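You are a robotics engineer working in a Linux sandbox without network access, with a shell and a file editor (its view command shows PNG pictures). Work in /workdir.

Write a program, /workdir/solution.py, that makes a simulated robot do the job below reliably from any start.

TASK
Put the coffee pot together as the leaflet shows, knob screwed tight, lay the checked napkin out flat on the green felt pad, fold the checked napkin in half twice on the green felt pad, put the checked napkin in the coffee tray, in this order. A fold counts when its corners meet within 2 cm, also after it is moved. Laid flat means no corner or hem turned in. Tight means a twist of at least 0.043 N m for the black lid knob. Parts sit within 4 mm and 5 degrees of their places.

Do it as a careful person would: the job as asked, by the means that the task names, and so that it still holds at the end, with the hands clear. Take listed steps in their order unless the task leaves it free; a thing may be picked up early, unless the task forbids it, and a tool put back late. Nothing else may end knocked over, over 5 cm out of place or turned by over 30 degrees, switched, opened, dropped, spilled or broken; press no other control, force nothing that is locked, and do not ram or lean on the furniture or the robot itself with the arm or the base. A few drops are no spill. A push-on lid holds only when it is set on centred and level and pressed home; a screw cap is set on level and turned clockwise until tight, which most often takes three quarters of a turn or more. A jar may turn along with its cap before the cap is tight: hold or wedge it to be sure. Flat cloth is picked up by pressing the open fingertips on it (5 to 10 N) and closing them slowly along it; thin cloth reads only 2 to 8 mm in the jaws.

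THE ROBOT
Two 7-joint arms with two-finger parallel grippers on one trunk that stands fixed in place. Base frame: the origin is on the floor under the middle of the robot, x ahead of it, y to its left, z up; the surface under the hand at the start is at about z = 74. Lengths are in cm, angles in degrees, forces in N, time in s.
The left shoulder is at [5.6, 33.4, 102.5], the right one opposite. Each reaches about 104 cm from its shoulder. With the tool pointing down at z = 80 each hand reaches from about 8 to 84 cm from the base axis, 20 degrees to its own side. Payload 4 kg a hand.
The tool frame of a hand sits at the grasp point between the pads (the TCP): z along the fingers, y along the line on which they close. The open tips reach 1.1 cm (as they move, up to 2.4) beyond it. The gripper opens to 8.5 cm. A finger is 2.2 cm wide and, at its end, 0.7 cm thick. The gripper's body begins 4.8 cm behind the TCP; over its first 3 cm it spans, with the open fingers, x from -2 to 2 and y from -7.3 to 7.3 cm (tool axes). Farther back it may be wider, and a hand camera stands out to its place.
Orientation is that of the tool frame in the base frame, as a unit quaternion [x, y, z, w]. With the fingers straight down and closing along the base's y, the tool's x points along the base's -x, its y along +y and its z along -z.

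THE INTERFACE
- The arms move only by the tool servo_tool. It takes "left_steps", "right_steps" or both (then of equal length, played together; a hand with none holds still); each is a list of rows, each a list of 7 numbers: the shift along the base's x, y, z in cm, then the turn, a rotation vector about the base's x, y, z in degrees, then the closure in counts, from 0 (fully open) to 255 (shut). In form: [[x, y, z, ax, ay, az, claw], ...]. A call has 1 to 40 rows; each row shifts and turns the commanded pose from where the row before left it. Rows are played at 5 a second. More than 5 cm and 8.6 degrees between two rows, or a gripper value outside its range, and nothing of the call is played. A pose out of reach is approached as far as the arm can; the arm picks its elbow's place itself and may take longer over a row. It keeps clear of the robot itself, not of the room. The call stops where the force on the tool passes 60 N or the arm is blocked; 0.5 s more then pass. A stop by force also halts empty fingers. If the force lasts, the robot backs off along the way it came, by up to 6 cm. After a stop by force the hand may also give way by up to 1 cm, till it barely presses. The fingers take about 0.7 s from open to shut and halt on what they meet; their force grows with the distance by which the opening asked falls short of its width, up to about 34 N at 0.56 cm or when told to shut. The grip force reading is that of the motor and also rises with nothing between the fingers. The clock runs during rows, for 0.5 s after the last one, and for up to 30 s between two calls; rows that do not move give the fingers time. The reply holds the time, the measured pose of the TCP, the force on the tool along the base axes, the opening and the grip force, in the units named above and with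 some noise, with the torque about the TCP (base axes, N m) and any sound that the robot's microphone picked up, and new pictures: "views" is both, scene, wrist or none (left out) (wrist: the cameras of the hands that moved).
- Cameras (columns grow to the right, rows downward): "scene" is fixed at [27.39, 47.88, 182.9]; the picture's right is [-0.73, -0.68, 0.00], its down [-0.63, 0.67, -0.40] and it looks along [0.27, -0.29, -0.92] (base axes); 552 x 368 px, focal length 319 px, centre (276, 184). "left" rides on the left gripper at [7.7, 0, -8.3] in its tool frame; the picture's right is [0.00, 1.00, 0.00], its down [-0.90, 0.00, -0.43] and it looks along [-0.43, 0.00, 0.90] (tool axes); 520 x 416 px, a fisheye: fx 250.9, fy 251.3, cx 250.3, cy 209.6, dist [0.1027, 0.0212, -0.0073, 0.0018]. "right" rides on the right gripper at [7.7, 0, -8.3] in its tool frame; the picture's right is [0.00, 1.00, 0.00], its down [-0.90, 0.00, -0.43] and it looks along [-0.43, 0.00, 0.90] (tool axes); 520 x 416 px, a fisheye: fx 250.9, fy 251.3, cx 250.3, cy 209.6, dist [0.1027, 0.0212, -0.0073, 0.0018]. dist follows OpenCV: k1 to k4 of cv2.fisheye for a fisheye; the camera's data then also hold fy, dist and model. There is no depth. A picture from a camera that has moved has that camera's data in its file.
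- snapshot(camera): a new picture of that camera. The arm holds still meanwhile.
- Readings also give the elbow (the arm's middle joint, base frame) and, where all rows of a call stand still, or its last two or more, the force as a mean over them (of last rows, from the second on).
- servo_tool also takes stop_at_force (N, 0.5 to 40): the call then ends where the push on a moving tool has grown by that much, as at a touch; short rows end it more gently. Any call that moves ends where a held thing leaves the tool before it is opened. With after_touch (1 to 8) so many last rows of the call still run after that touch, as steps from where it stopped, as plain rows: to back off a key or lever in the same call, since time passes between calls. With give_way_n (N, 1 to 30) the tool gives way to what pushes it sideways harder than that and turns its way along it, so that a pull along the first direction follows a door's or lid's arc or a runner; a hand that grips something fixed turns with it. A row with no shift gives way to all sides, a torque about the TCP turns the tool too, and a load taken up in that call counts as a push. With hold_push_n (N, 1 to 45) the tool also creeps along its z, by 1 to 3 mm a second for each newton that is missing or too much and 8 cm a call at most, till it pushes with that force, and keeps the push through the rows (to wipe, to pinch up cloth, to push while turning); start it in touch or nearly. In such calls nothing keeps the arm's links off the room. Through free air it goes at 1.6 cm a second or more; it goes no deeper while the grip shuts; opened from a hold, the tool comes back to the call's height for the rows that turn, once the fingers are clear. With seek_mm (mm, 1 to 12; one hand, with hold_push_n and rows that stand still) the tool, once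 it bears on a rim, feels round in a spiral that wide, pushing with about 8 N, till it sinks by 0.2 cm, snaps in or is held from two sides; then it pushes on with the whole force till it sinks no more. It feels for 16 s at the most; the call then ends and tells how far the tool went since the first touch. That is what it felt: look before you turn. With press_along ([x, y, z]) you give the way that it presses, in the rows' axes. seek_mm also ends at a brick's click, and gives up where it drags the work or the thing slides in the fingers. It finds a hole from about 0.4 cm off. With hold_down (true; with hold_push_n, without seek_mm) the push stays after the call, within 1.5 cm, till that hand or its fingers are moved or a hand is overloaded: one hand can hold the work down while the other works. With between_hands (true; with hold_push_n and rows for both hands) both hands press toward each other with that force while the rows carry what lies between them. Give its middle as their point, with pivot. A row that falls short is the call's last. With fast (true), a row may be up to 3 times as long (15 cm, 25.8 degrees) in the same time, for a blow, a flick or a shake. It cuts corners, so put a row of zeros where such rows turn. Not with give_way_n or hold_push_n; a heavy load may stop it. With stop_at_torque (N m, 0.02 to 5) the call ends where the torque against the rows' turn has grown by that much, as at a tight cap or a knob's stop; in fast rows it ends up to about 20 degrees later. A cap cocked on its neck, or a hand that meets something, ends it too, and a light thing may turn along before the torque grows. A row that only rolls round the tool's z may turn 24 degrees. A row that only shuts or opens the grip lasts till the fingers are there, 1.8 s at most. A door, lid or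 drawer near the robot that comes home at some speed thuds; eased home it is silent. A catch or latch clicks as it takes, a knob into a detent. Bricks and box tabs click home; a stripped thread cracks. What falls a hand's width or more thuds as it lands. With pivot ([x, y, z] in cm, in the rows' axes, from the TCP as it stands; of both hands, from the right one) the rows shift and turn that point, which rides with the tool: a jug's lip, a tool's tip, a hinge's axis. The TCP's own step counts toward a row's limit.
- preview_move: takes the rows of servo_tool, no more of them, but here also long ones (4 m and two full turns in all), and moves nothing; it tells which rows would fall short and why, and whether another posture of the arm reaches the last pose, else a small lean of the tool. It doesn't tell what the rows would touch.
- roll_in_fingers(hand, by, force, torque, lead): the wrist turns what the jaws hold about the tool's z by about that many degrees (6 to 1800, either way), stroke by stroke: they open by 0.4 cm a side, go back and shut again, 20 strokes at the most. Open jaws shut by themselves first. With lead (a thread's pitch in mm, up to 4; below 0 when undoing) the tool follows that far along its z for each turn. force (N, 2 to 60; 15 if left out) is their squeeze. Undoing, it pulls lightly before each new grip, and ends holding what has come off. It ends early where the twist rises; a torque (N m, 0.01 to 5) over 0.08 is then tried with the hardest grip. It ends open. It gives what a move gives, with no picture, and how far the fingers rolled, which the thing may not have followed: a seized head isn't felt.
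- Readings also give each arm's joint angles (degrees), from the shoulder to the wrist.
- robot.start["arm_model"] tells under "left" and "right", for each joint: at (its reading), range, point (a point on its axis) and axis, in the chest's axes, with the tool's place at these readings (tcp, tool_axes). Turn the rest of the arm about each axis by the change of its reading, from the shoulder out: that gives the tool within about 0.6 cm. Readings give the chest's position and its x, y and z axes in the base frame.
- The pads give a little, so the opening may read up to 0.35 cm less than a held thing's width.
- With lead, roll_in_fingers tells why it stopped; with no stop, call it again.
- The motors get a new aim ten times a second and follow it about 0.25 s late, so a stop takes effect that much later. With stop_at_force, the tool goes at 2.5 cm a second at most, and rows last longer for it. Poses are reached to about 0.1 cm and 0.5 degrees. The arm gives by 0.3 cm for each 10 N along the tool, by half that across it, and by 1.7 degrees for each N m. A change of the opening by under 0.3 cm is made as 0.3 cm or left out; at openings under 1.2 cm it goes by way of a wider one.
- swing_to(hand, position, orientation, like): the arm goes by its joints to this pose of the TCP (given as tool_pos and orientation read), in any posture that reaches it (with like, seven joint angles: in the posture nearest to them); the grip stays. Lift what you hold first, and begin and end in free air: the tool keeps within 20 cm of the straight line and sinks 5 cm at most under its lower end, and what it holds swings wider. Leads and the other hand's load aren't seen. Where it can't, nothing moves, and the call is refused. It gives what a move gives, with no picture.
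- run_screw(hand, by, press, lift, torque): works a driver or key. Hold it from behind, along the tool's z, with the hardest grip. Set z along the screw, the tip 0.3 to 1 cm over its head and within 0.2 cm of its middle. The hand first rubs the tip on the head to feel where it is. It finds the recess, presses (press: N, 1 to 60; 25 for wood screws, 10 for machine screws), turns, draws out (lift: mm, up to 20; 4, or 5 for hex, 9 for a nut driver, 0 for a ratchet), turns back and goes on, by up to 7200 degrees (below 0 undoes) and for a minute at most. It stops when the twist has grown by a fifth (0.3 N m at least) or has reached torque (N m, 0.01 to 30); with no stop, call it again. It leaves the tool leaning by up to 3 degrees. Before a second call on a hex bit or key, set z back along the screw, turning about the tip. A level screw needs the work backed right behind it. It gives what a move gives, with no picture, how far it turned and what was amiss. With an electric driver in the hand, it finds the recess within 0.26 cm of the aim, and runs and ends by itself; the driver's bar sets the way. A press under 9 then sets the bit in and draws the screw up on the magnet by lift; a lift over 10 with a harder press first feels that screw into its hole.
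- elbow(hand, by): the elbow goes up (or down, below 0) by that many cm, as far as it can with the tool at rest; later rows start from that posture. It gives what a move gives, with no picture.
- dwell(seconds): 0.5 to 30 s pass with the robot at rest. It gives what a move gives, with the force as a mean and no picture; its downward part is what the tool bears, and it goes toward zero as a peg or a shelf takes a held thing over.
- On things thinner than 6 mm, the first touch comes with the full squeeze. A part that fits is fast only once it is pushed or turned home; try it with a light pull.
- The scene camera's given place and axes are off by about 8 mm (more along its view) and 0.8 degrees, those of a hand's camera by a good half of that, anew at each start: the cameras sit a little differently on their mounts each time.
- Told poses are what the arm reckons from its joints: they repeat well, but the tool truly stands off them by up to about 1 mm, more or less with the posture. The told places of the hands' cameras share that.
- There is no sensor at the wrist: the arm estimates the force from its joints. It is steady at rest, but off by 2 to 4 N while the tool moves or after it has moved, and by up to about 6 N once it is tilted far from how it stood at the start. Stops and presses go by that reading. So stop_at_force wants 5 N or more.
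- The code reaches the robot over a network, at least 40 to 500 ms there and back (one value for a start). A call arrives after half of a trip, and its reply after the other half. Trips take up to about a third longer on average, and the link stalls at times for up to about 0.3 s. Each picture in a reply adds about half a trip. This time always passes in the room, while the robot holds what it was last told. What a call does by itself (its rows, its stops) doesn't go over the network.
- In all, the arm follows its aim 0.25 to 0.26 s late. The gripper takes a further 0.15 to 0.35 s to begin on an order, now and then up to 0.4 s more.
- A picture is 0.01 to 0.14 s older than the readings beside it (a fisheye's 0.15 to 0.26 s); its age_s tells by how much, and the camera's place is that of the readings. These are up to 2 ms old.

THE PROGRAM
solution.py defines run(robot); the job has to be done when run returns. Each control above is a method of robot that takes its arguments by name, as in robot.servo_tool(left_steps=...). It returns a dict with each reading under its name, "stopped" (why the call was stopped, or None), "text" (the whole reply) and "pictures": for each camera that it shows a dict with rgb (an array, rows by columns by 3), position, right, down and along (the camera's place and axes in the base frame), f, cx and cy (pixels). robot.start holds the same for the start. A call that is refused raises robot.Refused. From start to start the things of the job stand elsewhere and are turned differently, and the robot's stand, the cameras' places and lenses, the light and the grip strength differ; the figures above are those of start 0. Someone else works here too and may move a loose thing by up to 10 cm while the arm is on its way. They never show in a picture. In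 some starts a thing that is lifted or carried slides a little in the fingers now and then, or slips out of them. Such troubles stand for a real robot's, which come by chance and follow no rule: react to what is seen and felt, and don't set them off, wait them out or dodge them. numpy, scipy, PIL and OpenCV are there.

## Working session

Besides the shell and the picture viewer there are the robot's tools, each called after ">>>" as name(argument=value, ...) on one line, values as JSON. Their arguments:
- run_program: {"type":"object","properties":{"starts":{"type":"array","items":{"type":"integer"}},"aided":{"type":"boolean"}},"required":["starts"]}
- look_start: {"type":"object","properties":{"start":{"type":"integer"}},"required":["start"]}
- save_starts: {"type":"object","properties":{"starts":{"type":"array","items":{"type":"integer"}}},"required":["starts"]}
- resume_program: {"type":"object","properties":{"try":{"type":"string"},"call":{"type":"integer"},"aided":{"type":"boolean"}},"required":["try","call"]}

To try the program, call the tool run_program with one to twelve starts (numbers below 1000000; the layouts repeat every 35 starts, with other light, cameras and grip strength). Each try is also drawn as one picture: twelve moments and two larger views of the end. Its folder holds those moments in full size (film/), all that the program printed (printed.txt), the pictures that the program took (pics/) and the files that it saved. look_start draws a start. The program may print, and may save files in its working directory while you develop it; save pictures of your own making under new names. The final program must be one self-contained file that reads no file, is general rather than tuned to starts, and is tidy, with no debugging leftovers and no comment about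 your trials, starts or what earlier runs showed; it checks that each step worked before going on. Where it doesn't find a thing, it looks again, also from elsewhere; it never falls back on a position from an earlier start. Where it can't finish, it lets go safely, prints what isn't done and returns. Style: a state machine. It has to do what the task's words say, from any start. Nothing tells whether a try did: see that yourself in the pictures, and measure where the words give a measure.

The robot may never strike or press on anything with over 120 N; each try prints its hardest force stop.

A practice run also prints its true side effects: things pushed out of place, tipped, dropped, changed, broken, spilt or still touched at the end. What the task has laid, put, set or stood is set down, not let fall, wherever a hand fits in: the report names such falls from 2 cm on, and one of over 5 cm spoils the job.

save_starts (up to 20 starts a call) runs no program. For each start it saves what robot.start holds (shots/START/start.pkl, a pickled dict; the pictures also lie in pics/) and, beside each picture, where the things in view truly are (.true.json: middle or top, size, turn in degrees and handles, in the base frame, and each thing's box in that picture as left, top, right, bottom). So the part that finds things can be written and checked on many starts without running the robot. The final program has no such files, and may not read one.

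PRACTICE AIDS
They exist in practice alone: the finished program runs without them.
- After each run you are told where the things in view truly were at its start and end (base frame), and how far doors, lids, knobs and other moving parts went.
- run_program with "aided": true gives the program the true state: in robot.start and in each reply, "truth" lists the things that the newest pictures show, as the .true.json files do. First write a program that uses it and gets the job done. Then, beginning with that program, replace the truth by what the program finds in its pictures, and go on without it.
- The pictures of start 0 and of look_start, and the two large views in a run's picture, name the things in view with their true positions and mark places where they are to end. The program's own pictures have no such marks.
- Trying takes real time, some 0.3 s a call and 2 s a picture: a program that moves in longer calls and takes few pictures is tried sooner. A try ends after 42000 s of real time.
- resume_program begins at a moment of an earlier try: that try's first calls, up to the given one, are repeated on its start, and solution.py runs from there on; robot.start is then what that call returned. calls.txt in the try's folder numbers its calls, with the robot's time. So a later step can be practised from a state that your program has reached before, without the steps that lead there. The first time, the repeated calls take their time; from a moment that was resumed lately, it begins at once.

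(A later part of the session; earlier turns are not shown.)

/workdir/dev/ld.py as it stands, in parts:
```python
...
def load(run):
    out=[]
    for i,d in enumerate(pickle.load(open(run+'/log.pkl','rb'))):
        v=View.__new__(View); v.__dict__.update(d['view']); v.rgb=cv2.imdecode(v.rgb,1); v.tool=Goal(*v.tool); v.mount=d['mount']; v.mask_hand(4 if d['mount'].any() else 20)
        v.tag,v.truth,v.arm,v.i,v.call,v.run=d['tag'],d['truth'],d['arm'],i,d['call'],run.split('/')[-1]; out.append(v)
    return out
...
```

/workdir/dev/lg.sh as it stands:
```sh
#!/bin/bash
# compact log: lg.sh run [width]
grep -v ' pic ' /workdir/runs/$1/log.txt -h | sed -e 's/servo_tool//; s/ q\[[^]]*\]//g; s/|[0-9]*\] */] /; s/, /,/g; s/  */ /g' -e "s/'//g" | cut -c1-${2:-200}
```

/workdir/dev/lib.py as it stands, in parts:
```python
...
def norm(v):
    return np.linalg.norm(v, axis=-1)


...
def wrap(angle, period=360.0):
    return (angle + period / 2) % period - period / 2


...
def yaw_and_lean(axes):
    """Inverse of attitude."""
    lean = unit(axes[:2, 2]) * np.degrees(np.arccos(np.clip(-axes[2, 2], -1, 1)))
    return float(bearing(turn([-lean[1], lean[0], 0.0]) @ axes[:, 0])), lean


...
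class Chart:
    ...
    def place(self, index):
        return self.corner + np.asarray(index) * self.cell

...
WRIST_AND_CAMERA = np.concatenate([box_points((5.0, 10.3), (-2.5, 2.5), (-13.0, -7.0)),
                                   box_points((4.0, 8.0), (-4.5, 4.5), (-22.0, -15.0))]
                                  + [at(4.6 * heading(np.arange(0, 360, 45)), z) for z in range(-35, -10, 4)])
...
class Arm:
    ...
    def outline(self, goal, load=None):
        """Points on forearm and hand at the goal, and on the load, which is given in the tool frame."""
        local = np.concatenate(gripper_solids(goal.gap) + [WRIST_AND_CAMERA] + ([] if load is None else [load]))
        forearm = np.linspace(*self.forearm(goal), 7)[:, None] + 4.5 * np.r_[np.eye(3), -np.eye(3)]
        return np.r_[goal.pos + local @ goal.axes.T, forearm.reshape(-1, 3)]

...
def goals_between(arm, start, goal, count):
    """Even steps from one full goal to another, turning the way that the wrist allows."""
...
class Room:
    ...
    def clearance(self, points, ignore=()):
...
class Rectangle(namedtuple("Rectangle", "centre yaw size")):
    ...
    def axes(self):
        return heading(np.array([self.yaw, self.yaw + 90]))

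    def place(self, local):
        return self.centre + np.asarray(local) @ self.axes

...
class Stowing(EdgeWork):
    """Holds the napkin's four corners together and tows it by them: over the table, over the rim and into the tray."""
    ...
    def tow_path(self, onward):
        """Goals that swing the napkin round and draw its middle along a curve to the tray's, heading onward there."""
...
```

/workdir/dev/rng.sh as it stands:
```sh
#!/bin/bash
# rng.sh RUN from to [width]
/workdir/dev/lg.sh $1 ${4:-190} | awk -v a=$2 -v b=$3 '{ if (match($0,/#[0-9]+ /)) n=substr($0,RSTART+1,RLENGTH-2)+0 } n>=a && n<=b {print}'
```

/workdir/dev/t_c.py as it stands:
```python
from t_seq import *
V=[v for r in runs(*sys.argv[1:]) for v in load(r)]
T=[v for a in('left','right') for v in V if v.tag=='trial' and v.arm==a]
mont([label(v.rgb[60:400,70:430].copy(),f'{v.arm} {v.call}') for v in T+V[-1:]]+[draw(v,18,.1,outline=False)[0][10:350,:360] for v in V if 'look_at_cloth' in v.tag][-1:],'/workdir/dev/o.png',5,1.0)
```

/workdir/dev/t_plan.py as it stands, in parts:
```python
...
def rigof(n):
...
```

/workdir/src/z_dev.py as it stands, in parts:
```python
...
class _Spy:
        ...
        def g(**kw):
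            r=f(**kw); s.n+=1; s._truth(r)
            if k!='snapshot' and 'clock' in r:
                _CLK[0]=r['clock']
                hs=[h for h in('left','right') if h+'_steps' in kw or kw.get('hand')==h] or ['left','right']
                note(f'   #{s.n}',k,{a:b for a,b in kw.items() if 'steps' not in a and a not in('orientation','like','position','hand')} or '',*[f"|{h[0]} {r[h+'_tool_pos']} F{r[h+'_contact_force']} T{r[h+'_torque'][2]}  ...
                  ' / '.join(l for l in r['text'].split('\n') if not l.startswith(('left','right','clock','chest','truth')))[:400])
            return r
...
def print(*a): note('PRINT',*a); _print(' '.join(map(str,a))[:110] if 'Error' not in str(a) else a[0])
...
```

```bash
cd /workdir; dev/lg.sh 079_start46 260 | tail -62 | grep -v ' pic '; cd dev; python3 t_c.py 079_start46
```

```text
[449] drift [-0.5 -0.4] 0.96
[449] TRIAL top [[ 55.43 -3.76] [ 55.75 -19.67]] [[ 46.5 -18.6 86.4] [ 46.2 -19.3 86.7] [ 55.6 -19. 74.8] [ 55. -19.5 75.4]]
[453] #177 |l [54.68,-5.11,77.0] F[-1.9,-4.5,-1.1] T0.29 g0.19 E27 |r [54.78,-19.41,76.95] F[-0.4,6.7,0.2] T0.14 g0.19 E-33 
[453] TRIAL down [0.19,0.19] [[ 54.8 -18.9 76.5] [ 54.5 -19.4 77. ] [ 55.9 -19. 74.5] [ 55.5 -19.6 74.9]]
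[457] #180 |l [54.79,-2.03,83.55] F[-0.9,4.0,-1.6] T0.23 g2.81 E28 |r [54.9,-22.5,83.59] F[0.9,1.5,-1.3] T0.34 g2.81 E-34 
[457] TRIAL out [2.81,2.81] [[ 55.4 -19.1 75. ] [ 54.6 -20.1 74.6] [ 55.9 -19.1 74.5] [ 55.5 -19.5 75.1]]
[460] #183 |l [42.53,1.04,97.96] F[0.5,1.2,-1.2] T0.1 g2.81 E32 |r [42.85,-25.94,98.1] F[-0.3,2.7,-1.5] T0.11 g2.81 E-36 
[465] #184 swing_to |l [48.0,31.21,108.02] F[0.4,2.6,-1.2] T0.02 g2.81 E34 
[469] #185 swing_to |r [48.03,-40.78,107.98] F[0.6,0.4,0.4] T-0.16 g2.81 E-34 
[469] STATE check 1
[472] #186 |r [41.7,-11.73,106.86] F[0.9,0.4,-0.1] T0.06 g8.48 E-31 
[472] FOLD2 gaps 1.64 hems [15.68 16.26 15.58 16.23] miss [0.22 0.93 0.14 0.37] 0.25 [[ 55.4 -19.1 75. ] [ 54.6 -20.1 74.6] [ 55.9 -19.1 74.5] [ 55.5 -19.5 75.1]]
[472] STATE stow 1
[472] STATE begin 1
[476] #188 |r [74.89,-34.31,101.44] F[2.4,0.8,-0.5] T-0.04 g8.48 E-37 
[476] tray Rectangle(centre=array([ 88.42766306,-34.10635015]),yaw=-56,size=array([22.5,21. ])) 1.82
[476] STATE assess 1
[480] #190 |r [41.86,-12.03,106.89] F[2.0,-0.1,0.3] T-0.08 g8.48 E-31 
[480] FOLD2 gaps 1.64 hems [15.65 16.34 15.67 16.18] miss [0.28 0.92 0.23 0.29] 0.20 [[ 55.4 -19.1 75. ] [ 54.6 -20.1 74.6] [ 55.9 -19.1 74.5] [ 55.5 -19.5 75.1]]
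[480] STATE quarter_turn 1
[484] #192 |r [47.99,-11.51,81.77] F[-0.6,-0.2,-0.2] T-0.08 g8.48 E-30 
[486] #193 |r [47.92,-11.54,75.83] F[0.5,0.8,1.0] T0.12 g8.53 E-28 
[494] #194 {hold_push_n: 7} |r [57.54,-6.57,75.76] F[0.8,0.2,6.2] T0.08 g8.48 E-20 
[496] #195 {hold_push_n: 7} |r [57.58,-6.67,75.74] F[0.1,-0.4,6.7] T0.14 g8.53 E-19 
[497] #196 |r [57.44,-6.77,80.33] F[0.1,0.8,-0.3] T0.0 g8.4 E-20 STOP stopped in row 2 (right hand): the held thing left the tool; the commanded pose is now the stopped in row 2 (right hand): the held thing left the tool; the commanded pose is now the measured
[497] STATE assess 2
[500] #197 |r [50.93,-6.76,106.86] F[0.3,0.9,0.0] T-0.01 g8.4 E-25 
[500] FOLD2 gaps 1.78 hems [16.41 15.67 16.14 15.67] miss [1.09 0.27 0.46 0.26] 0.25 [[ 49.8 -13.9 75. ] [ 48.8 -13. 74.6] [ 49.9 -14.4 74.5] [ 49.4 -14. 75.1]]
[500] STATE slide_to_edge 1
[503] #199 |r [57.18,-6.99,81.75] F[0.6,0.6,0.9] T0.0 g8.4 E-20 
[504] #200 |r [57.29,-6.93,75.83] F[1.3,0.0,1.6] T0.04 g8.45 E-19 
[509] #201 {hold_push_n: 7} |r [42.38,-9.64,75.71] F[2.6,0.2,7.2] T-0.02 g8.53 E-19 
[510] #202 |r [42.1,-9.75,80.33] F[0.7,0.1,0.0] T0.03 g8.4 E-21 STOP stopped in row 2 (right hand): the held thing left the tool; the commanded pose is now the stopped in row 2 (right hand): the held thing left the tool; the commanded pose is now the measured 
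[513] #203 |r [35.48,-9.78,106.89] F[0.6,-0.2,0.6] T-0.06 g8.4 E-31 
[513] drift [0.8 0.8] 0.97
[513] drift [0.9 0.8] 0.95
[513] drift [0. 0.] 0.95
[513] drift [0. 0.] 0.95
[513] astray [[0.23 0.21] [0.17 0.21]] [[ 34.05 -1.74] [ 34.01 -17.42]] [[ 35.2 -16.9 74.4] [ 34.2 -16. 73.9] [ 35.3 -17.4 73.9] [ 34.7 -17. 74.4]]
[513] STATE grip_end 1
[519] #205 swing_to |r [38.11,-24.54,98.92] F[1.9,1.7,-2.2] T0.39 g8.4 E-41 
[521] #206 |r [36.04,-18.24,80.91] F[1.2,2.2,-0.9] T0.41 g7.67 E-47 
[524] #207 |r [35.04,-12.87,72.68] F[1.0,1.4,-1.0] T0.37 g7.67 E-46 
[524] TRIAL in [2.81,7.67] [[ 35.2 -16.9 74.4] [ 34.2 -16. 73.9] [ 35.3 -17.4 73.9] [ 34.7 -17. 74.4]]
[530] #209 |r [34.75,-15.94,76.29] F[1.1,2.4,-2.1] T0.26 g2.16 E-48 
[530] TRIAL up [2.81,2.16] [[ 35.3 -16.5 76. ] [ 34.1 -15.9 75.3] [ 35.4 -17. 75.9] [ 34.9 -16.6 76.1]]
[532] #211 |r [34.82,-16.35,75.7] F[-0.1,4.3,7.1] T0.22 g0.43 E-49 
[532] TRIAL shut [2.81,0.43] [[ 35.2 -16.5 75.9] [ 34. -15.9 75.4] [ 35.4 -16.9 75.9] [ 34.8 -16.6 75.9]]
[532] STATE carry 1
[541] #213 |r [65.28,-31.94,80.09] F[-0.7,-0.6,2.4] T-0.05 g0.27 E-25 
[548] #214 |r [88.67,-28.08,81.69] F[1.7,0.8,-0.2] T-0.42 g0.27 E-21 
[548] TRIAL towed [2.81,0.27] [[ 88.3 -28. 81.6] [ 89.8 -28.6 81.8] [ 87.7 -27.6 81.7] [ 88.5 -27.9 82. ]]
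[550] #216 |r [89.22,-26.82,78.14] F[2.7,0.8,0.1] T-0.35 g0.27 E-26 
[550] TRIAL low [2.81,0.27] [[ 88.8 -26.7 78.1] [ 90.4 -27.3 78.1] [ 88.2 -26.4 78.2] [ 89. -26.7 78.5]]
[555] #218 |r [90.04,-23.92,87.06] F[1.5,1.1,-0.9] T-0.13 g2.0 E-25 
[555] STATE check 1
[561] #219 |r [74.83,-34.03,101.32] F[1.7,1.4,-1.6] T-0.04 g8.53 E-29 
[561] tray Rectangle(centre=array([ 94.02766306,-31.10635015]),yaw=-48,size=array([22.5,21. ])) 1.26
[561] TRAY 0.73 2.64 [[ 89.1 -23.4 75.7] [ 90.9 -24.4 75.3] [ 89.1 -22.6 74.6] [ 89.4 -23.1 75.3]] 170.41 -1.20 [-2.24 -3.61] Rectangle(centre=array([ 90.36827087,-32.0098114 ]),yaw=41.987213134765625,size=array([11.94102478,16.52343369]))
[561] STATE withdraw 1
[566] #221 |r [47.99,-40.74,107.97] F[1.0,1.2,0.2] T-0.01 g8.53 E-33 
[566] end
```

View /workdir/dev/o.png

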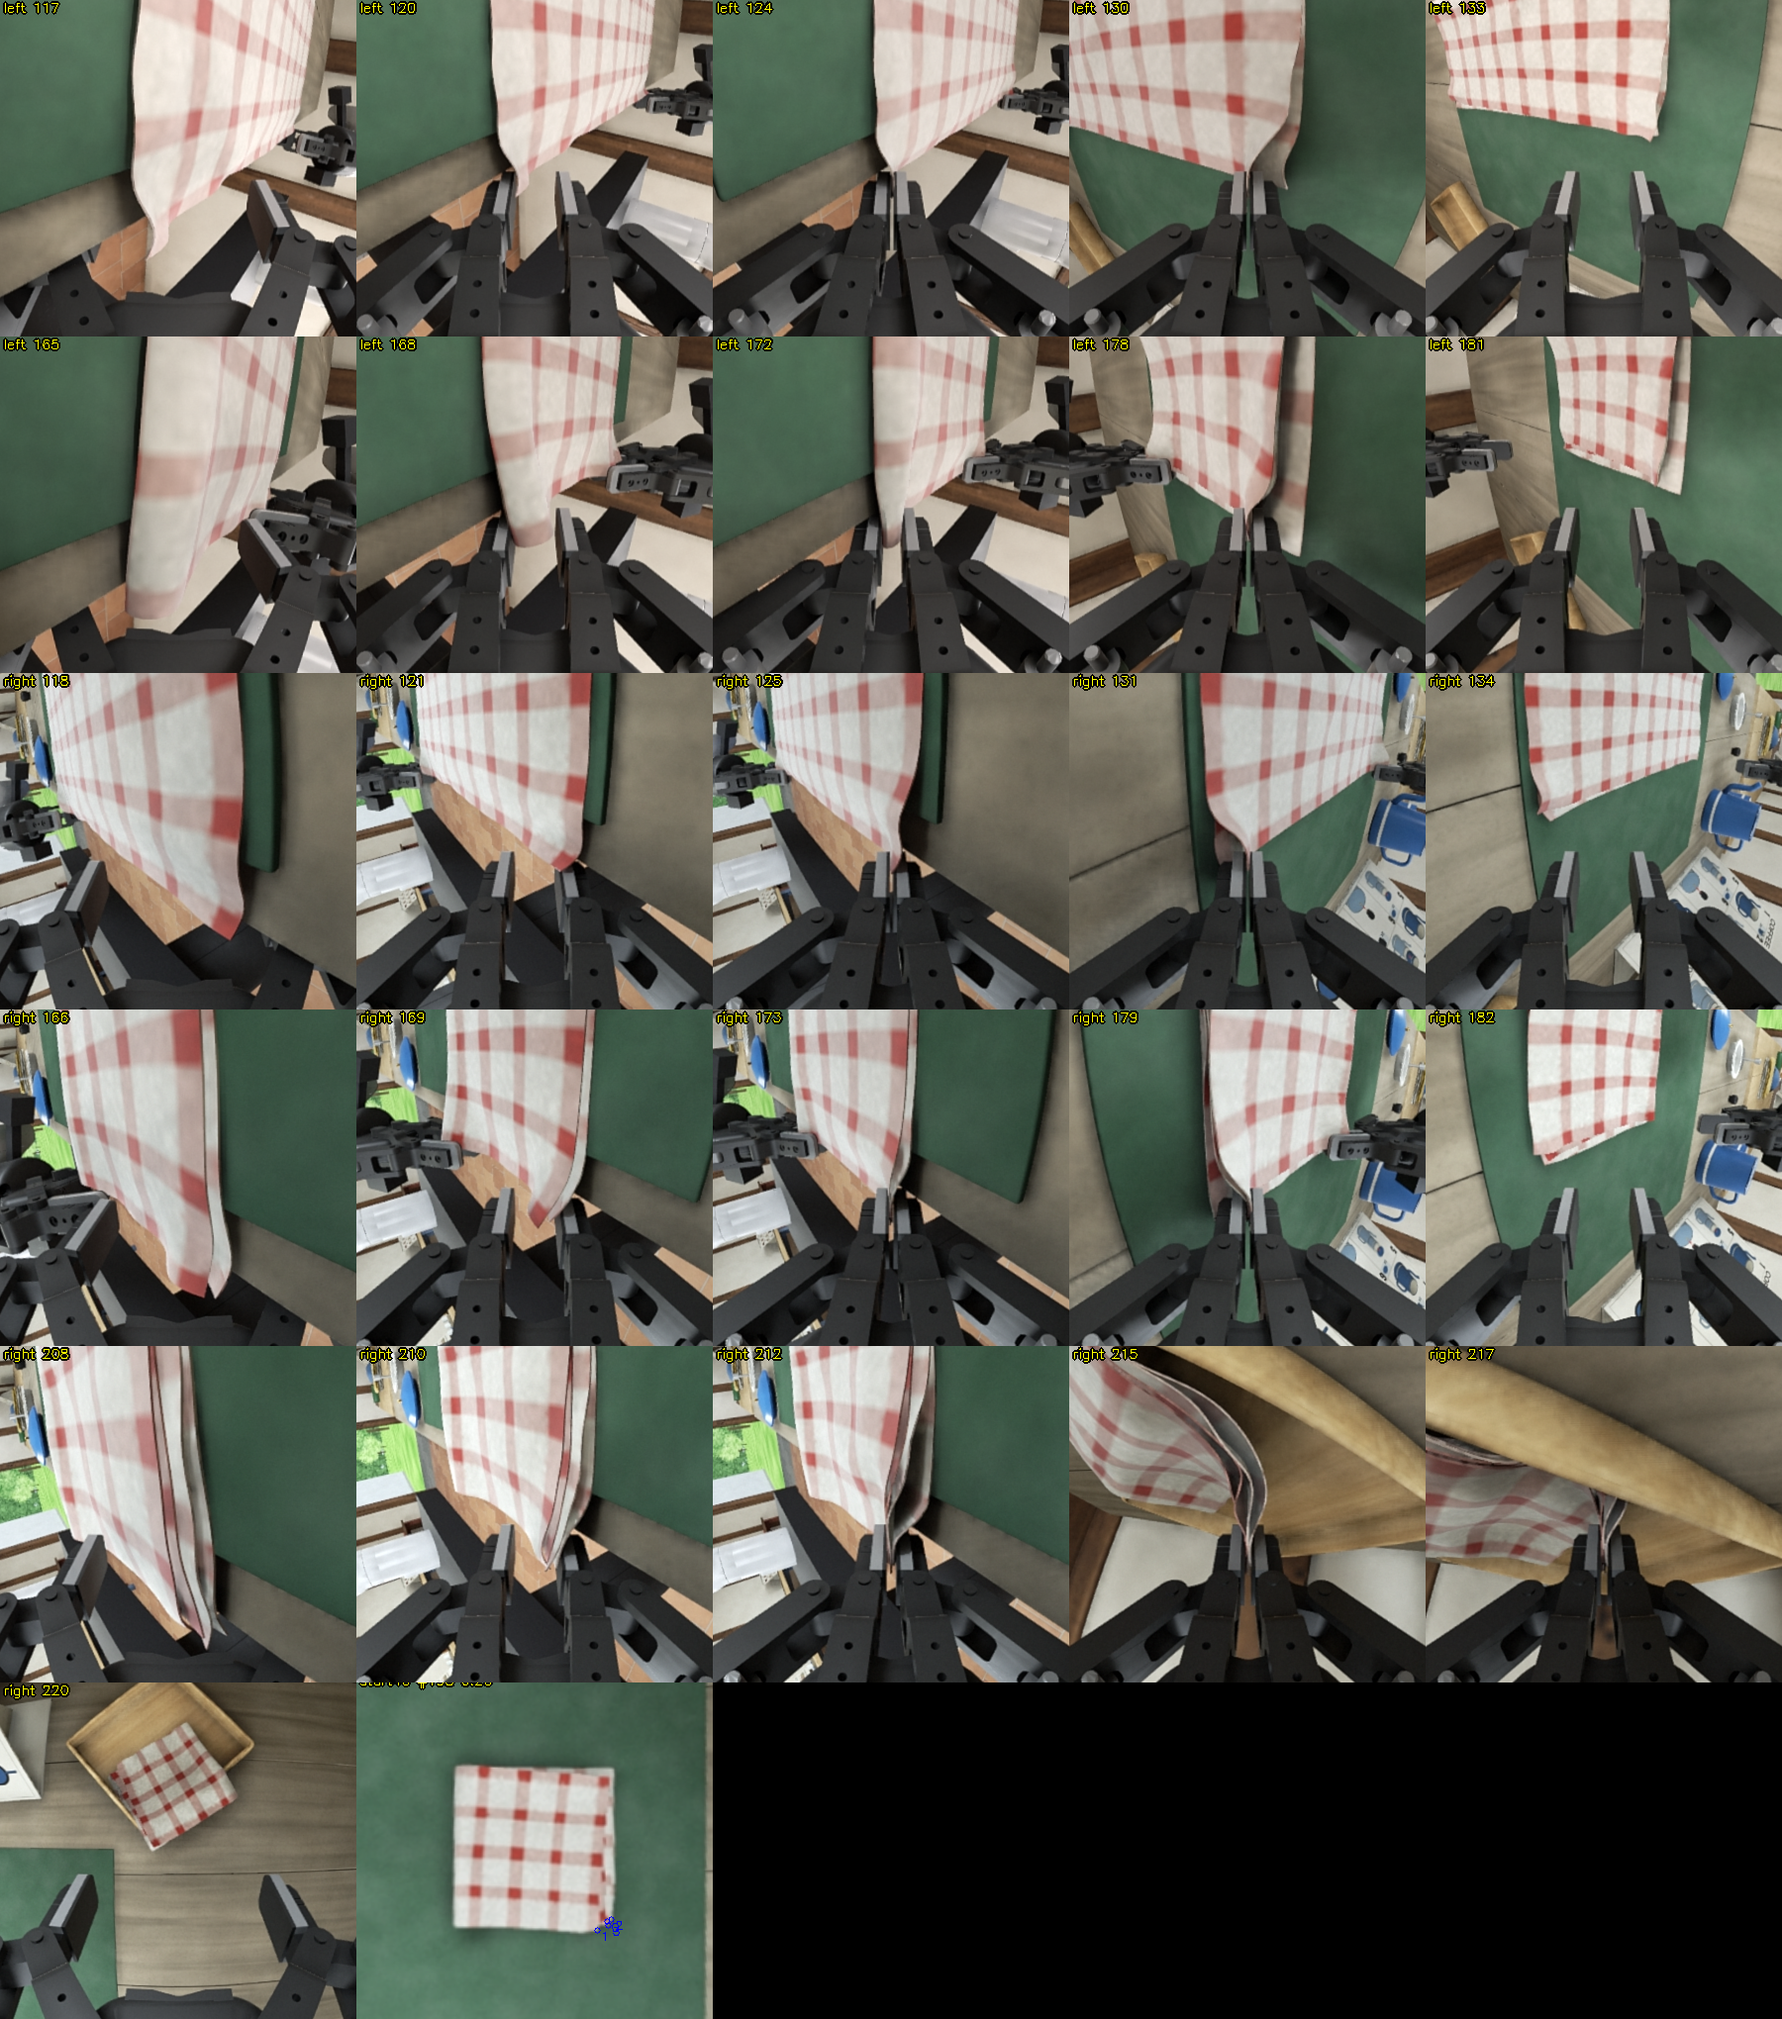

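```bash
cd /workdir; cat src/d_table.py; sed -n 1,140p src/m_job.py
```

```text
# ---------------------------------------------------------------- the pad and the tray

class Rectangle(namedtuple("Rectangle", "centre yaw size")):
    """An upright rectangle on the table; size is along yaw and across it."""

    @classmethod
    def around(cls, xy):
        centre, size, yaw = cv2.minAreaRect(np.asarray(xy, np.float32))
        swapped = round((yaw - wrap(yaw, 90)) / 90) % 2
        return cls(np.array(centre), wrap(yaw, 90), np.array(size[::-1] if swapped else size))

    @property
    def axes(self):
        return heading(np.array([self.yaw, self.yaw + 90]))

    def place(self, local):
        return self.centre + np.asarray(local) @ self.axes

    @property
    def corners(self):
        return self.place(self.size / 2 * np.array([[-1, -1], [1, -1], [1, 1], [-1, 1]]))

    def beyond(self, xy):
        """How far places lie outside; negative inside."""
        return (np.abs((np.asarray(xy)[..., :2] - self.centre) @ self.axes.T) - self.size / 2).max(-1)

    def sides(self, count):
        """Points along the four sides, and the outward direction at each."""
        normals = np.repeat(heading(np.arange(4) * 90), count, 0)
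        along = np.tile(np.linspace(-0.88, 0.88, count), 4)[:, None] * normals[:, ::-1]
        return self.place((normals + along) * self.size / 2), normals @ self.axes


def find_pad(view):
    """The green patch on the table, roughly, or None."""
    chart = Chart(view.on_plane(view.middle, PAD_TOP), 60, 0.4)
    rgb, seen = view.colours(at(chart.xy, PAD_TOP))
    green = largest(chart.depth(seen & (chart.blur(greenness(rgb), 0.4) > 0.1)) > 1.0)
    if green.sum() * chart.cell ** 2 < 300:
        return None
    return Rectangle.around(chart.xy[chart.depth(~green) < 1.0])


def calibrate(views, pad):
    """Fits a camera's mount and the pad to the pad's edges as seen with the hand turned several ways.

    Returns the mount, the pad and the typical misfit.
    """
    def rectangle(state):
        return Rectangle(state[6:8], state[8], state[9:])

    def misfit(state, edges):
        gaps = []
        for view, pixels in zip(views, edges):
            view.remount(state[:6])
            gaps.append(rectangle(state).beyond(view.on_plane(pixels, PAD_TOP)))
        return np.concatenate(gaps + [0.1 * state[:6]])

    state = np.r_[np.zeros(6), pad.centre, pad.yaw, pad.size]
    for reach in (2.0, 1.0, 0.7):
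        points, outward = rectangle(state).sides(40)
        edges = []
        for view in views:
            view.remount(state[:6])
            pixels, found = falling_edges(view, at(points, PAD_TOP), at(outward, 0), reach,
                                          lambda rgb: rgb[..., 1] - rgb[..., 0], 6)
            beside, _ = view.colours(at(points[:, None] + outward[:, None] * [[-reach], [reach]], PAD_TOP))
            edges.append(pixels[found & (greenness(beside[:, 0]) > 0.08) & (blueness(beside[:, 1]) < 0.1)])
        fit = least_squares(misfit, state, args=(edges,), loss="cauchy", f_scale=reach / 8)
        state = fit.x
    return state[:6], rectangle(state), np.median(np.abs(fit.fun)) if len(fit.fun) > 150 else np.inf


TRAY_SIZE, TRAY_RIM, TRAY_FLOOR = np.array([22.5, 21.0]), TABLE + 3.0, TABLE + 0.5


def find_tray(view, centre, pad, least=1.2):
    """The tray, known by its light, narrow rim around wood yellower than the table; None if it is not in sight."""
    chart = Chart(centre, 36, 0.2)
    rgb, seen = view.colours(at(chart.xy, TRAY_RIM))
    seen &= pad.beyond(chart.xy) > 0
    light = lightness(rgb)
    ridge = seen * np.tanh((chart.blur(light, 0.15) - chart.blur(light, 0.7)) / 0.06)
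    yellow = seen * np.tanh((yellowness(rgb) - np.median(yellowness(rgb)[seen])) / 0.05)
    best, best_value = None, 0.0
    for yaw in range(-90, 90, 2):
        beyond = Rectangle(np.zeros(2), yaw, TRAY_SIZE).beyond(Chart((0, 0), 16, chart.cell).xy)
        rim, floor = np.abs(beyond + 0.3) < 0.25, beyond < 0
        place, value = chart.peak(cv2.filter2D(ridge, -1, rim / rim.sum()) + cv2.filter2D(yellow, -1, floor / floor.sum()))
        if value > best_value:
            best, best_value = Rectangle(place, yaw, TRAY_SIZE), value
    note("tray", best, best_value)
    return best if best_value > least else None


# ---------------------------------------------------------------- the state machine

class Machine:
    """Each state is a method that does one step, checks it and returns the next state."""

    patience = 8

    def __init__(self, rig):
        self.rig, self.room = rig, rig.room
        self.visits = Counter()

    def run(self):
        """Runs from the state begin to the end; False where a state has been tried too often."""
        state = self.begin
        while state is not None:
            self.visits[state.__name__] += 1
            if self.visits[state.__name__] > self.patience:
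                with contextlib.suppress(Trouble, self.rig.robot.Refused):
                    self.abandon()
                return False
            try:
                state = state()
            except (Trouble, self.rig.robot.Refused) as trouble:
                print("%s: %s" % (state.__name__, trouble))
                state = self.recover
        return True

    def abandon(self):
        for arm in self.rig.arms:
            self.free_hand(arm)

    def raise_hand(self, arm, by):
        self.rig.move({arm: [arm.within_reach(arm.goal._replace(pos=arm.pos + by * UP))]}, step=1.5)

    def free_hand(self, arm):
        """Opens the fingers a little and draws them back and up."""
        self.rig.grip(arm, min(arm.gap + 1.5, OPEN))
        self.rig.move({arm: [arm.within_reach(arm.goal._replace(pos=arm.pos - 4 * arm.axes[:, 2]))]}, step=1.5)
        self.raise_hand(arm, 5)

    def search_shift(self, state):
        """Nothing at first; then ever other and wider steps aside, for a state that looks for something."""
        return 4 * min(self.visits[state] - 1, 3) * heading(130 * self.visits[state])

    def view_tray(self, near):
        return self.rig.look(self.rig.right, viewpoint(at(near, TABLE), 40, 0, (30, 0)))

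    def sight_tray(self, near):
        tray = find_tray(self.view_tray(near), near, self.room.pad)
        self.room.tray = tray or self.room.tray
        return tray

    def rest_goal(self, arm):
        beside = 0.0 if self.room.pad is None else self.room.pad.centre[1]
        return Goal(np.array([48.0, beside + 36 * arm.side, TABLE + 34]), attitude(0, (14, 0)), OPEN)

    def park(self, arm):
        if abs(arm.axes[1, 2]) > 0.5:
            self.raise_hand(arm, max(TABLE + 26 - arm.pos[2], 0))
            self.rig.swing(arm, self.rest_goal(arm))
        if norm(arm.pos - self.rest_goal(arm).pos) > 2:
            self.rig.travel(arm, self.rest_goal(arm))
        if abs(arm.joints[2]) > 25:
            self.rig.swing(arm, self.rest_goal(arm))


class Bearings(Machine):
    """Finds the pad and calibrates both hand cameras on it."""

    def begin(self):
        for arm in self.rig.arms:
            self.rig.swing(arm, self.rest_goal(arm))
        return self.seek_pad

    def recover(self):
        return self.begin

    def seek_pad(self):
        ahead = np.array([58.0, (0, 15, -15)[(self.visits["seek_pad"] - 1) % 3], TABLE])
        self.room.pad = find_pad(self.rig.look(self.rig.right, viewpoint(ahead, 44)))
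        return self.seek_pad if self.room.pad is None else self.calibrate_camera

    def calibrate_camera(self):
        arm = self.rig.left if self.rig.right.mount.any() else self.rig.right
        middle = at(self.room.pad.centre, PAD_TOP)
        views = [self.rig.look(arm, viewpoint(middle + [0, aside * arm.side, 0], distance, yaw * arm.side, lean))
                 for aside, distance, yaw, lean in ((10, 36, 80, (8, 0)), (-10, 36, -70, (8, 0)), (0, 42, 0, (14, 0)))]
        mount, pad, misfit = calibrate(views, find_pad(views[-1]) or self.room.pad)
        if misfit > 0.1 or np.abs(mount).max() > 3:
            raise Trouble("the pad's edges do not fit")
        arm.mount, self.room.pad, self.room.napkin = mount, pad, pad.place([-5, -28])
        return self.seek_tray if arm is self.rig.right else None

    def seek_tray(self):
        if not self.sight_tray(self.room.pad.centre + [22, -32] + self.search_shift("seek_tray")):
            return self.seek_tray
        self.park(self.rig.right)
        return self.calibrate_camera


class Assembly(Machine):
    """Stacks the parts on the pot in the leaflet's order with the left hand, and screws the knob tight."""

    def __init__(self, rig):
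        super().__init__(rig)
        self.arm = rig.left
        self.stack = [POT]
        self.feet = {}
        self.spout = heading(0)
        self.held = None
        self.sag = 0.0
        self.set_in = self.threaded = False

    @property
    def part(self):
        return LEAFLET[len(self.stack) - 1]

    @property
    def stack_top(self):
        return TABLE + max(part.seat + part.height for part in self.stack)

    def record(self, part, foot):
        self.feet[part] = foot
        self.room.posts[part.name] = [(foot, part.radius, foot[2] + part.height)]
        if part is POT:
            self.room.posts[part.name] += [(foot[:2] + out * self.spout, 1.5, foot[2] + part.height)
                                           for out in (-8.7, -6.5, 6.5, 8.7)]

    def holding(self, part):
        return self.arm.asked_gap == SHUT and -0.3 < self.arm.gap - part.grasp.width < 0.5

    def held_pose(self):
        """The held part's foot and axis in the base frame."""
        foot, axis = self.held
        return self.arm.pos + self.arm.axes @ foot, self.arm.axes @ axis

    def note_held(self, foot, axis):
        self.held = (foot - self.arm.pos) @ self.arm.axes, axis @ self.arm.axes
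```

```bash
cd /workdir/dev; cat > t_mv.py <<'E'
import sys,glob,pickle,numpy as np
for d in sorted(sum([glob.glob('../runs/%s*'%r) for r in sys.argv[1:]],[])):
    try: L=pickle.load(open(d+'/log.pkl','rb'))
    except Exception as e: continue
    for name in('blue enamel pot','coffee tray','green felt pad','leaflet'):
        last=None
        for e in L:
            t=e['truth'].get(name)
            if not t: continue
            c=np.array(t.get('centre') or t.get('top'))[:2]
            if last is not None and np.linalg.norm(c-last[0])>0.5: print(d[8:],name,np.round(c-last[0],1),'between',last[1],last[2][:40],'and',e['call'],e['tag'][:40])
            last=(c,e['call'],e['tag'])
E
python3 t_mv.py 074 075 079; cat t_tow.py | head -40; grep -n KEEP ../runs/079_start46/log.txt | cut -c1-600
```

```text
074_start2 blue enamel pot [2.  0.9] between 47 look<view_napkin<look_at_cloth<assess and 70 look<view_napkin<look_at_cloth<assess
074_start3 blue enamel pot [1.2 0.8] between 32 look<view_napkin<look_at_cloth<assess and 47 look<view_napkin<look_at_cloth<assess
074_start3 coffee tray [ 0.3 -0.8] between 32 look<view_napkin<look_at_cloth<assess and 47 look<view_napkin<look_at_cloth<assess
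075_start19 coffee tray [0.7 0.2] between 187 trial and 190 trial
079_start37 blue enamel pot [6.2 1.1] between 62 look<view_napkin<look_at_cloth<assess and 72 look<view_napkin<look_at_cloth<assess
079_start39 blue enamel pot [-2.1  4.7] between 32 look<view_napkin<look_at_cloth<assess and 47 look<view_napkin<look_at_cloth<assess
079_start46 blue enamel pot [0.9 4.9] between 47 look<view_napkin<look_at_cloth<assess and 55 look<view_napkin<look_at_cloth<assess
079_start46 coffee tray [5.5 3.2] between 212 trial and 215 trial
from t_plan import *
ims=[]
for n in range(20):
    rig=rigof(n); S=Stowing(rig); p=rig.room.pad; arm=rig.right; t=rig.room.tray
    S.ends=p.place([[-24.2,2.8],[-24.2,-12.8]]); on=wrap(t.yaw,90)+40
    *path,low=S.tow_path(on); yaw,lean=yaw_and_lean(low.axes)
    P=np.array([g.pos+2.4*g.axes[:,2] for g in path]); O=np.concatenate([arm.outline(g) for g in path])
    Ls=np.array([yaw_and_lean(g.axes)[1] for g in path+[low]])
    print(n,t.centre,round(on),'yaw',round(yaw),'out,in',np.round(lean@heading(yaw+np.array([90,180])).T),'ease %.1f %.1f'%(min(S.ease(arm,g) for g in path),S.ease(arm,low)),'ymin %.0f'%(O[:,1].min()-p.centre[1]),'jump %.0f'%norm(np.diff(Ls,axis=0)).max(),'out',[int(l@heading(yaw_and_lean(g.axes)[0]+90)) for l,g in zip(Ls,path)][::2])
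    im=np.full((330,330,3),255,np.uint8); px=lambda q:(int(110-(q[1]-p.centre[1])*3.5),int(190-(q[0]-p.centre[0])*3.5))
    for r in(p,t): cv2.polylines(im,[np.array([px(q) for q in r.corners])],True,(0,120,0))
    for q,g in zip(P,path): cv2.circle(im,px(q),2,(255,0,0)); cv2.line(im,px(q),px(q-10*g.axes[:,2]),(0,0,255))
    ims.append(label(im,str(n)))
mont(ims[:10],'o.png',5,1)
28:[52|42] KEEP {'pad': [[58.02488859448155, -4.756068045973405], 0.07761002019585254, [38.93742133356099, 38.43892754416701]], 'tray': [[88.42766305553499, -34.30635014562989], -56, [22.5, 21.0]], 'mounts': [[-0.029536694711714648, 0.16724842604994877, -0.8479465748253543, -6.277129488969528e-05, -0.3274220591319721, -0.11619773514867895], [-0.05090694851733051, -0.026868637051451236, -0.8302828992558303, -0.03934079370136832, 0.1187375485344287, -0.02968245952197684]], 'posts': {'pot': [([71.1, 21.6], 5.5, 86.0), ([71.1, 21.6], 4.6, 94.0), ([71.1, 21.6], 1.5, 97.0), ([62.40529980493386, 21.2
```

```bash
cd /workdir; dev/rng.sh 079_start37 62 72 | cut -c1-260; dev/rng.sh 079_start46 47 55| cut -c1-260;  dev/rng.sh 079_start39 32 47| cut -c1-260; cat dev/t_plan.py | head -30
```

```text
[198] #63 |r [48.05,-25.66,107.96] F[0.5,-0.9,0.2] T0.2 g8.53 E-33 
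[202] #64 |l [73.39,20.72,82.89] F[0.8,-0.4,0.3] T0.07 g0.0 E17 
[206] #65 |l [79.34,26.8,79.64] F[0.6,-1.3,1.7] T0.0 g0.0 E21 
[210] #66 |l [52.78,21.32,83.18] F[1.2,1.3,-1.3] T0.13 g0.0 E26 
[215] #67 |l [46.78,27.26,79.8] F[0.5,2.0,-2.8] T-0.11 g0.0 E29 
[218] #68 |l [47.94,46.33,108.05] F[0.8,0.9,-0.5] T0.06 g8.53 E36 
[221] #69 |r [52.99,-0.19,83.02] F[1.0,-0.3,-0.8] T0.06 g0.0 E-15 
[226] #70 |r [47.06,-6.25,79.84] F[1.7,0.2,-0.1] T0.02 g0.0 E-18 
[226] STATE assess 5
[229] #71 |r [57.09,9.97,106.89] F[-0.4,0.4,0.5] T0.02 g8.53 E-11 
[229] CLOTH area 1029.89 open 0.98 [31.79 31.89 31.55 31.23] [0.58 0.15 0.53 0.82] 0.39 [[79.3,-5.1,75.5],[48.9,-4.2,76.1],[48.1,25.6,74.5],[78.9,25.8,75.5]]
[229] STATE fold 1
[229] STATE begin 1
[229] STATE assess 1
[130] #48 |r [48.04,-40.75,108.01] F[2.0,1.9,0.5] T-0.08 g8.53 E-35 
[133] #49 |l [69.68,5.17,83.19] F[-0.4,0.6,0.2] T0.05 g0.0 E12 
[137] #50 |l [75.76,11.14,79.76] F[-0.4,1.5,-1.0] T-0.06 g0.0 E16 
[142] #51 |l [48.04,31.16,107.96] F[1.0,1.9,0.5] T0.07 g8.53 E33 
[145] #52 |r [69.58,-15.45,83.09] F[1.2,0.7,-0.6] T0.03 g0.0 E-27 
[149] #53 |r [75.57,-21.57,79.84] F[1.0,1.0,-0.2] T-0.12 g0.0 E-29 
[149] STATE assess 4
[153] #54 |r [53.22,-4.79,106.81] F[1.2,1.6,1.2] T-0.05 g8.48 E-23 
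[153] CLOTH area 1004.29 open 0.97 [30.26 31.82 31.49 31.09] [0.41 0.7 2.46 0.1 ] 0.43 [[76.0,-17.8,74.6],[46.4,-17.8,74.5],[46.0,13.3,74.5],[76.1,11.8,74.5]]
[153] STATE square_up 1
[90] #33 |r [43.59,-2.11,82.58] F[1.5,-1.9,0.2] T-0.04 g4.65 E-16 
[95] #34 |l [53.1,15.01,82.67] F[0.6,1.6,0.4] T0.07 g4.65 E32 
[96] #35 |l [53.03,15.01,76.67] F[1.9,0.8,2.0] T-0.04 g4.65 E31 |r [43.55,-2.03,76.68] F[-0.3,-2.6,1.1] T0.03 g4.65 E-14 
[100] #36 {hold_push_n: 7} |l [53.15,14.87,76.93] F[0.6,0.7,8.0] T0.02 g1.29 E31 |r [43.89,-1.88,76.96] F[2.4,-1.3,7.1] T0.01 g1.48 E-14 
[101] #37 {hold_push_n: 7} |l [53.16,14.82,76.98] F[0.4,1.2,0.8] T0.17 g0.39 E32 |r [43.82,-1.91,77.0] F[0.4,-1.6,1.9] T-0.01 g0.48 E-14 STOP stopped in row 4 (right hand): the held thing le
[103] #38 |l [52.99,15.07,79.55] F[0.0,0.9,-0.6] T0.14 g0.2 E32 |r [43.59,-2.02,79.57] F[2.5,-1.6,-0.3] T-0.04 g0.2 E-15 
[103] pinched [0.2,0.2] variant 0
[104] #39 |l [52.78,14.69,88.45] F[0.4,0.7,0.6] T0.0 g0.2 E34 |r [43.86,-1.59,88.48] F[-0.6,-0.6,-0.1] T-0.01 g0.2 E-18 
[108] #40 |l [49.87,8.23,113.73] F[0.1,1.0,0.6] T0.06 g0.2 E26 |r [49.79,-9.16,113.72] F[-0.1,-2.9,-2.8] T-0.07 g0.2 E-22 
[110] #41 {stop_at_force: 7} |r [49.76,-11.62,113.73] F[0.1,1.1,0.2] T-0.03 g0.2 E-24 STOP stopped in row 9 (right hand): the force on the tool changed by as much as was asked; the stopped i
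[110] STRETCH 19.49 [ 0.2 -1.3 0.3] [0.1 1.1 0.2]
[114] #42 |l [31.97,9.01,95.84] F[-0.2,-1.2,0.6] T-0.07 g0.2 E29 |r [32.01,-10.44,95.97] F[-2.1,1.7,-1.4] T-0.02 g0.2 E-30 
[119] #43 |l [71.36,9.1,77.69] F[0.6,0.9,0.9] T0.05 g0.2 E22 |r [71.4,-9.92,77.83] F[-1.5,-0.1,0.7] T-0.01 g0.2 E-18 
[123] #44 |l [71.34,9.09,85.26] F[-0.2,1.2,0.1] T0.14 g2.8 E22 |r [71.4,-9.94,85.26] F[0.2,0.9,-2.9] T-0.04 g2.8 E-19 
[123] STATE assess 3
[126] #45 |l [48.05,36.29,107.96] F[0.9,1.1,-0.3] T-0.1 g8.51 E34 
[131] #46 |r [51.95,0.24,106.78] F[-0.2,-1.2,-1.0] T-0.07 g8.48 E-21 
[131] CLOTH area 802.30 open 0.76 [21.27 27.22 28.35 28.18] [0.85 0.05 0.84 0.38] 4.53 [[45.2,8.2,75.1],[73.9,5.5,77.2],[67.0,-9.4,74.5],[48.6,-19.7,74.5]]
[131] plan -7.39 True
[131] PAIR True Tip(place=array([44.91703057, 8.09381846]),inward=-35.99656562937145,likeness=0.842840850353241,stripes=2) Tip(place=array([ 48.51703057,-19.65618154]),inward=48.128049464889
[131] STATE lay_by_two 2
from ld import *
import pickle,json
class FR:
    def __init__(s,n): s.start=pickle.load(open(f'/workdir/shots/{n}/start.pkl','rb'))
def rigof(n):
    rig=Rig(FR(n)); T={}
    for f in glob.glob(f'/workdir/shots/{n}/pics/*.true.json'):
        j=json.load(open(f)); j=j['things'] if isinstance(j,dict) else j
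        for a in j: T[a['name']]=a
    r=rig.room; r.pad=Rectangle(np.array(T['green felt pad']['top'][:2]),0,np.array([39,38.5])); t=T['coffee tray']; r.tray=Rectangle(np.array(t.get('top',t.get('centre'))[:2]),t['yaw'],TRAY_SIZE)
    t=T.get('blue enamel pot') or dict(centre=r.pad.centre+[7,25],yaw=0); c=np.array(t['centre'][:2])
    r.posts['pot']=[(c,5.5,86.),(c,4.6,94),(c,1.5,97)]+[(c+o*heading(t['yaw']),1.5,86.) for o in(-8.7,-6.5,6.5,8.7)]
    return rig
if __name__=='__main__':
  for n in range(0,20,2):
    rig=rigof(n); M=ClothWork(rig); L,R=rig.arms; p=rig.room.pad.centre
    near,far=p+[-14,-16.6],p+[1.6,-16.6]
    W=Nip(far+1.5*heading(135),225,6.2,0,(-2,)); out=[]
    for nip in (Nip(near+2*heading(45),135,6),Nip(near+[1.5,2.5],90,3.5),Nip(near+[1,1.6],0,4)):
        g=M.pinch_goals({L:nip,R:W}); out.append(g and ([np.round(np.r_[yaw_and_lean(x.axes)]).astype(int).tolist() for x in g.values()],round(float(M.apart(g)),1)))
    print(n,p,out)
```

```bash
cd /workdir/dev; cat > t_tw2.py <<'E'
from t_plan import *
for n in range(20):
    rig=rigof(n); S=Stowing(rig); p=rig.room.pad; arm=rig.right; t=rig.room.tray
    S.ends=p.place([[-24.2,2.8],[-24.2,-12.8]]); on=wrap(t.yaw,90)+40
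    path=S.tow_path(on)
    D=[g for a,b in itertools.pairwise(path) for g in goals_between(arm,a,b,6)]
    cl=[rig.room.clearance(arm.outline(g)) for g in D]
    cam=[(g.pos+WRIST_AND_CAMERA@g.axes.T)[:,2].min() for g in path]
    print(n,t.centre,round(wrap(t.yaw,90)),'%.1f'%min(cl),np.argmin(cl)//7,np.round(cam[6:],1),np.round([norm(yaw_and_lean(g.axes)[1]) for g in path[-3:]]))
E
python3 t_tw2.py; sed -n 1,12p ../runs/079_start46/calls.txt | cut -c1-200; sed -n 211,216p ../runs/079_start46/calls.txt | cut -c1-300; grep -A3 '#213' ../runs/079_start46/log.txt | cut -c1-400
```

```text
0 [ 84.9 -15.4] -22 1.0 15 [81.  82.  84.4 83.9 85.  85.  81.7 81.7 80.6 80.6 76.8] [40. 40. 40.]
1 [ 83.2 -15.6] 4 1.6 15 [81.  81.  85.  87.6 85.  85.  81.5 81.2 80.8 80.8 78.6] [40. 40. 32.]
2 [ 82.4 -24.2] 25 1.4 15 [83.3 85.6 86.3 85.7 85.  81.7 81.5 81.9 83.  83.  79.3] [32. 32. 29.]
3 [ 77.7 -37. ] -23 1.8 15 [81.  81.  82.  83.6 84.  84.  84.  84.  84.  84.  79. ] [28. 28. 32.]
4 [ 80.2 -31.1] 36 1.5 15 [83.4 84.  84.  84.4 84.7 83.6 80.8 84.  84.  84.  80. ] [28. 28. 28.]
5 [ 89.7 -28.6] 22 1.9 15 [81.3 82.5 83.7 85.  84.1 81.9 81.9 80.1 79.7 80.1 79. ] [45. 43. 30.]
6 [ 82.  -27.7] 31 1.5 15 [83.1 83.5 85.  84.7 83.6 81.5 81.2 83.  83.  83.  80.4] [32. 32. 25.]
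7 [ 75.4 -18.1] 3 1.7 15 [81.4 82.3 83.2 84.  85.9 84.4 80.8 84.  84.  84.  80. ] [28. 28. 28.]
8 [ 87.5 -28.6] -28 1.8 15 [81.  81.  81.9 83.5 80.8 82.3 81.2 81.5 83.  82.8 78.6] [30. 30. 32.]
9 [ 76.8 -27.1] -2 1.6 15 [81.  81.8 82.9 84.  84.  84.  84.  84.  84.  84.  80. ] [28. 28. 28.]
10 [ 82.4 -24. ] 18 1.4 15 [82.4 84.  85.1 84.7 85.  85.  81.5 81.9 83.  81.9 79.3] [32. 36. 29.]
11 [ 88.7 -34.3] 33 1.3 15 [81.7 82.3 83.5 84.7 83.9 81.7 80.3 80.8 79.7 81.2 78.8] [45. 38. 30.]
12 [ 85.5 -26. ] -3 1.8 15 [81.  81.  81.6 83.5 84.7 83.6 80.1 79.7 80.8 80.8 78.8] [40. 40. 30.]
13 [ 74.3 -21.2] -3 1.8 15 [81.1 82.  83.1 84.  84.  84.4 83.  84.  84.  84.  80. ] [28. 28. 28.]
14 [ 78.9 -39.7] -9 1.5 15 [81.  81.  82.3 83.7 84.  84.  84.  84.  84.  83.  79. ] [28. 32. 32.]
15 [ 89.  -19.6] -9 1.4 15 [81.  81.  81.6 83.7 82.6 80.3 80.3 80.3 80.3 81.9 77.7] [41. 35. 35.]
16 [ 84.9 -28.4] -5 1.6 15 [81.  81.  81.5 83.5 81.2 84.7 80.1 79.7 80.8 80.8 78.6] [40. 40. 32.]
17 [ 74.8 -31.8] 6 1.4 15 [81.8 82.5 83.4 84.  84.  84.  84.  84.  84.  84.  80. ] [28. 28. 28.]
18 [ 83.  -19.7] -25 1.4 15 [81.  81.  82.4 83.5 84.7 85.  85.  80.3 80.3 80.3 77.7] [41. 41. 35.]
19 [ 83.3 -21.7] 28 1.7 15 [82.3 82.9 83.9 84.7 85.  83.9 81.5 81.9 81.9 81.9 79.6] [36. 36. 27.]
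1 7.9 s swing_to
2 15.4 s swing_to
3 18.7 s servo_tool
4 18.8 s snapshot
5 22.6 s servo_tool
6 22.7 s snapshot
7 28.1 s servo_tool
8 28.2 s snapshot
9 31.6 s servo_tool
10 31.7 s snapshot
11 35.0 s servo_tool
12 35.1 s snapshot
211 531.7 s servo_tool
212 531.8 s snapshot
213 540.7 s servo_tool
214 548.1 s servo_tool
215 548.3 s snapshot
216 550.2 s servo_tool
[541|900]    #213 servo_tool  |r [65.28, -31.94, 80.09] F[-0.7, -0.6, 2.4] T-0.05 g0.27 q[12, 69, 6, 40, 14, 91, 86] E-25  
[548|936]    #214 servo_tool  |r [88.67, -28.08, 81.69] F[1.7, 0.8, -0.2] T-0.42 g0.27 q[18, 69, 10, 45, 35, 44, 125] E-21  
[548|938]    #215 pic 56 right trial
[548|938] TRIAL towed [2.81, 0.27] [[ 88.3 -28.   81.6] [ 89.8 -28.6  81.8] [ 87.7 -27.6  81.7] [ 88.5 -27.9  82. ]]
```

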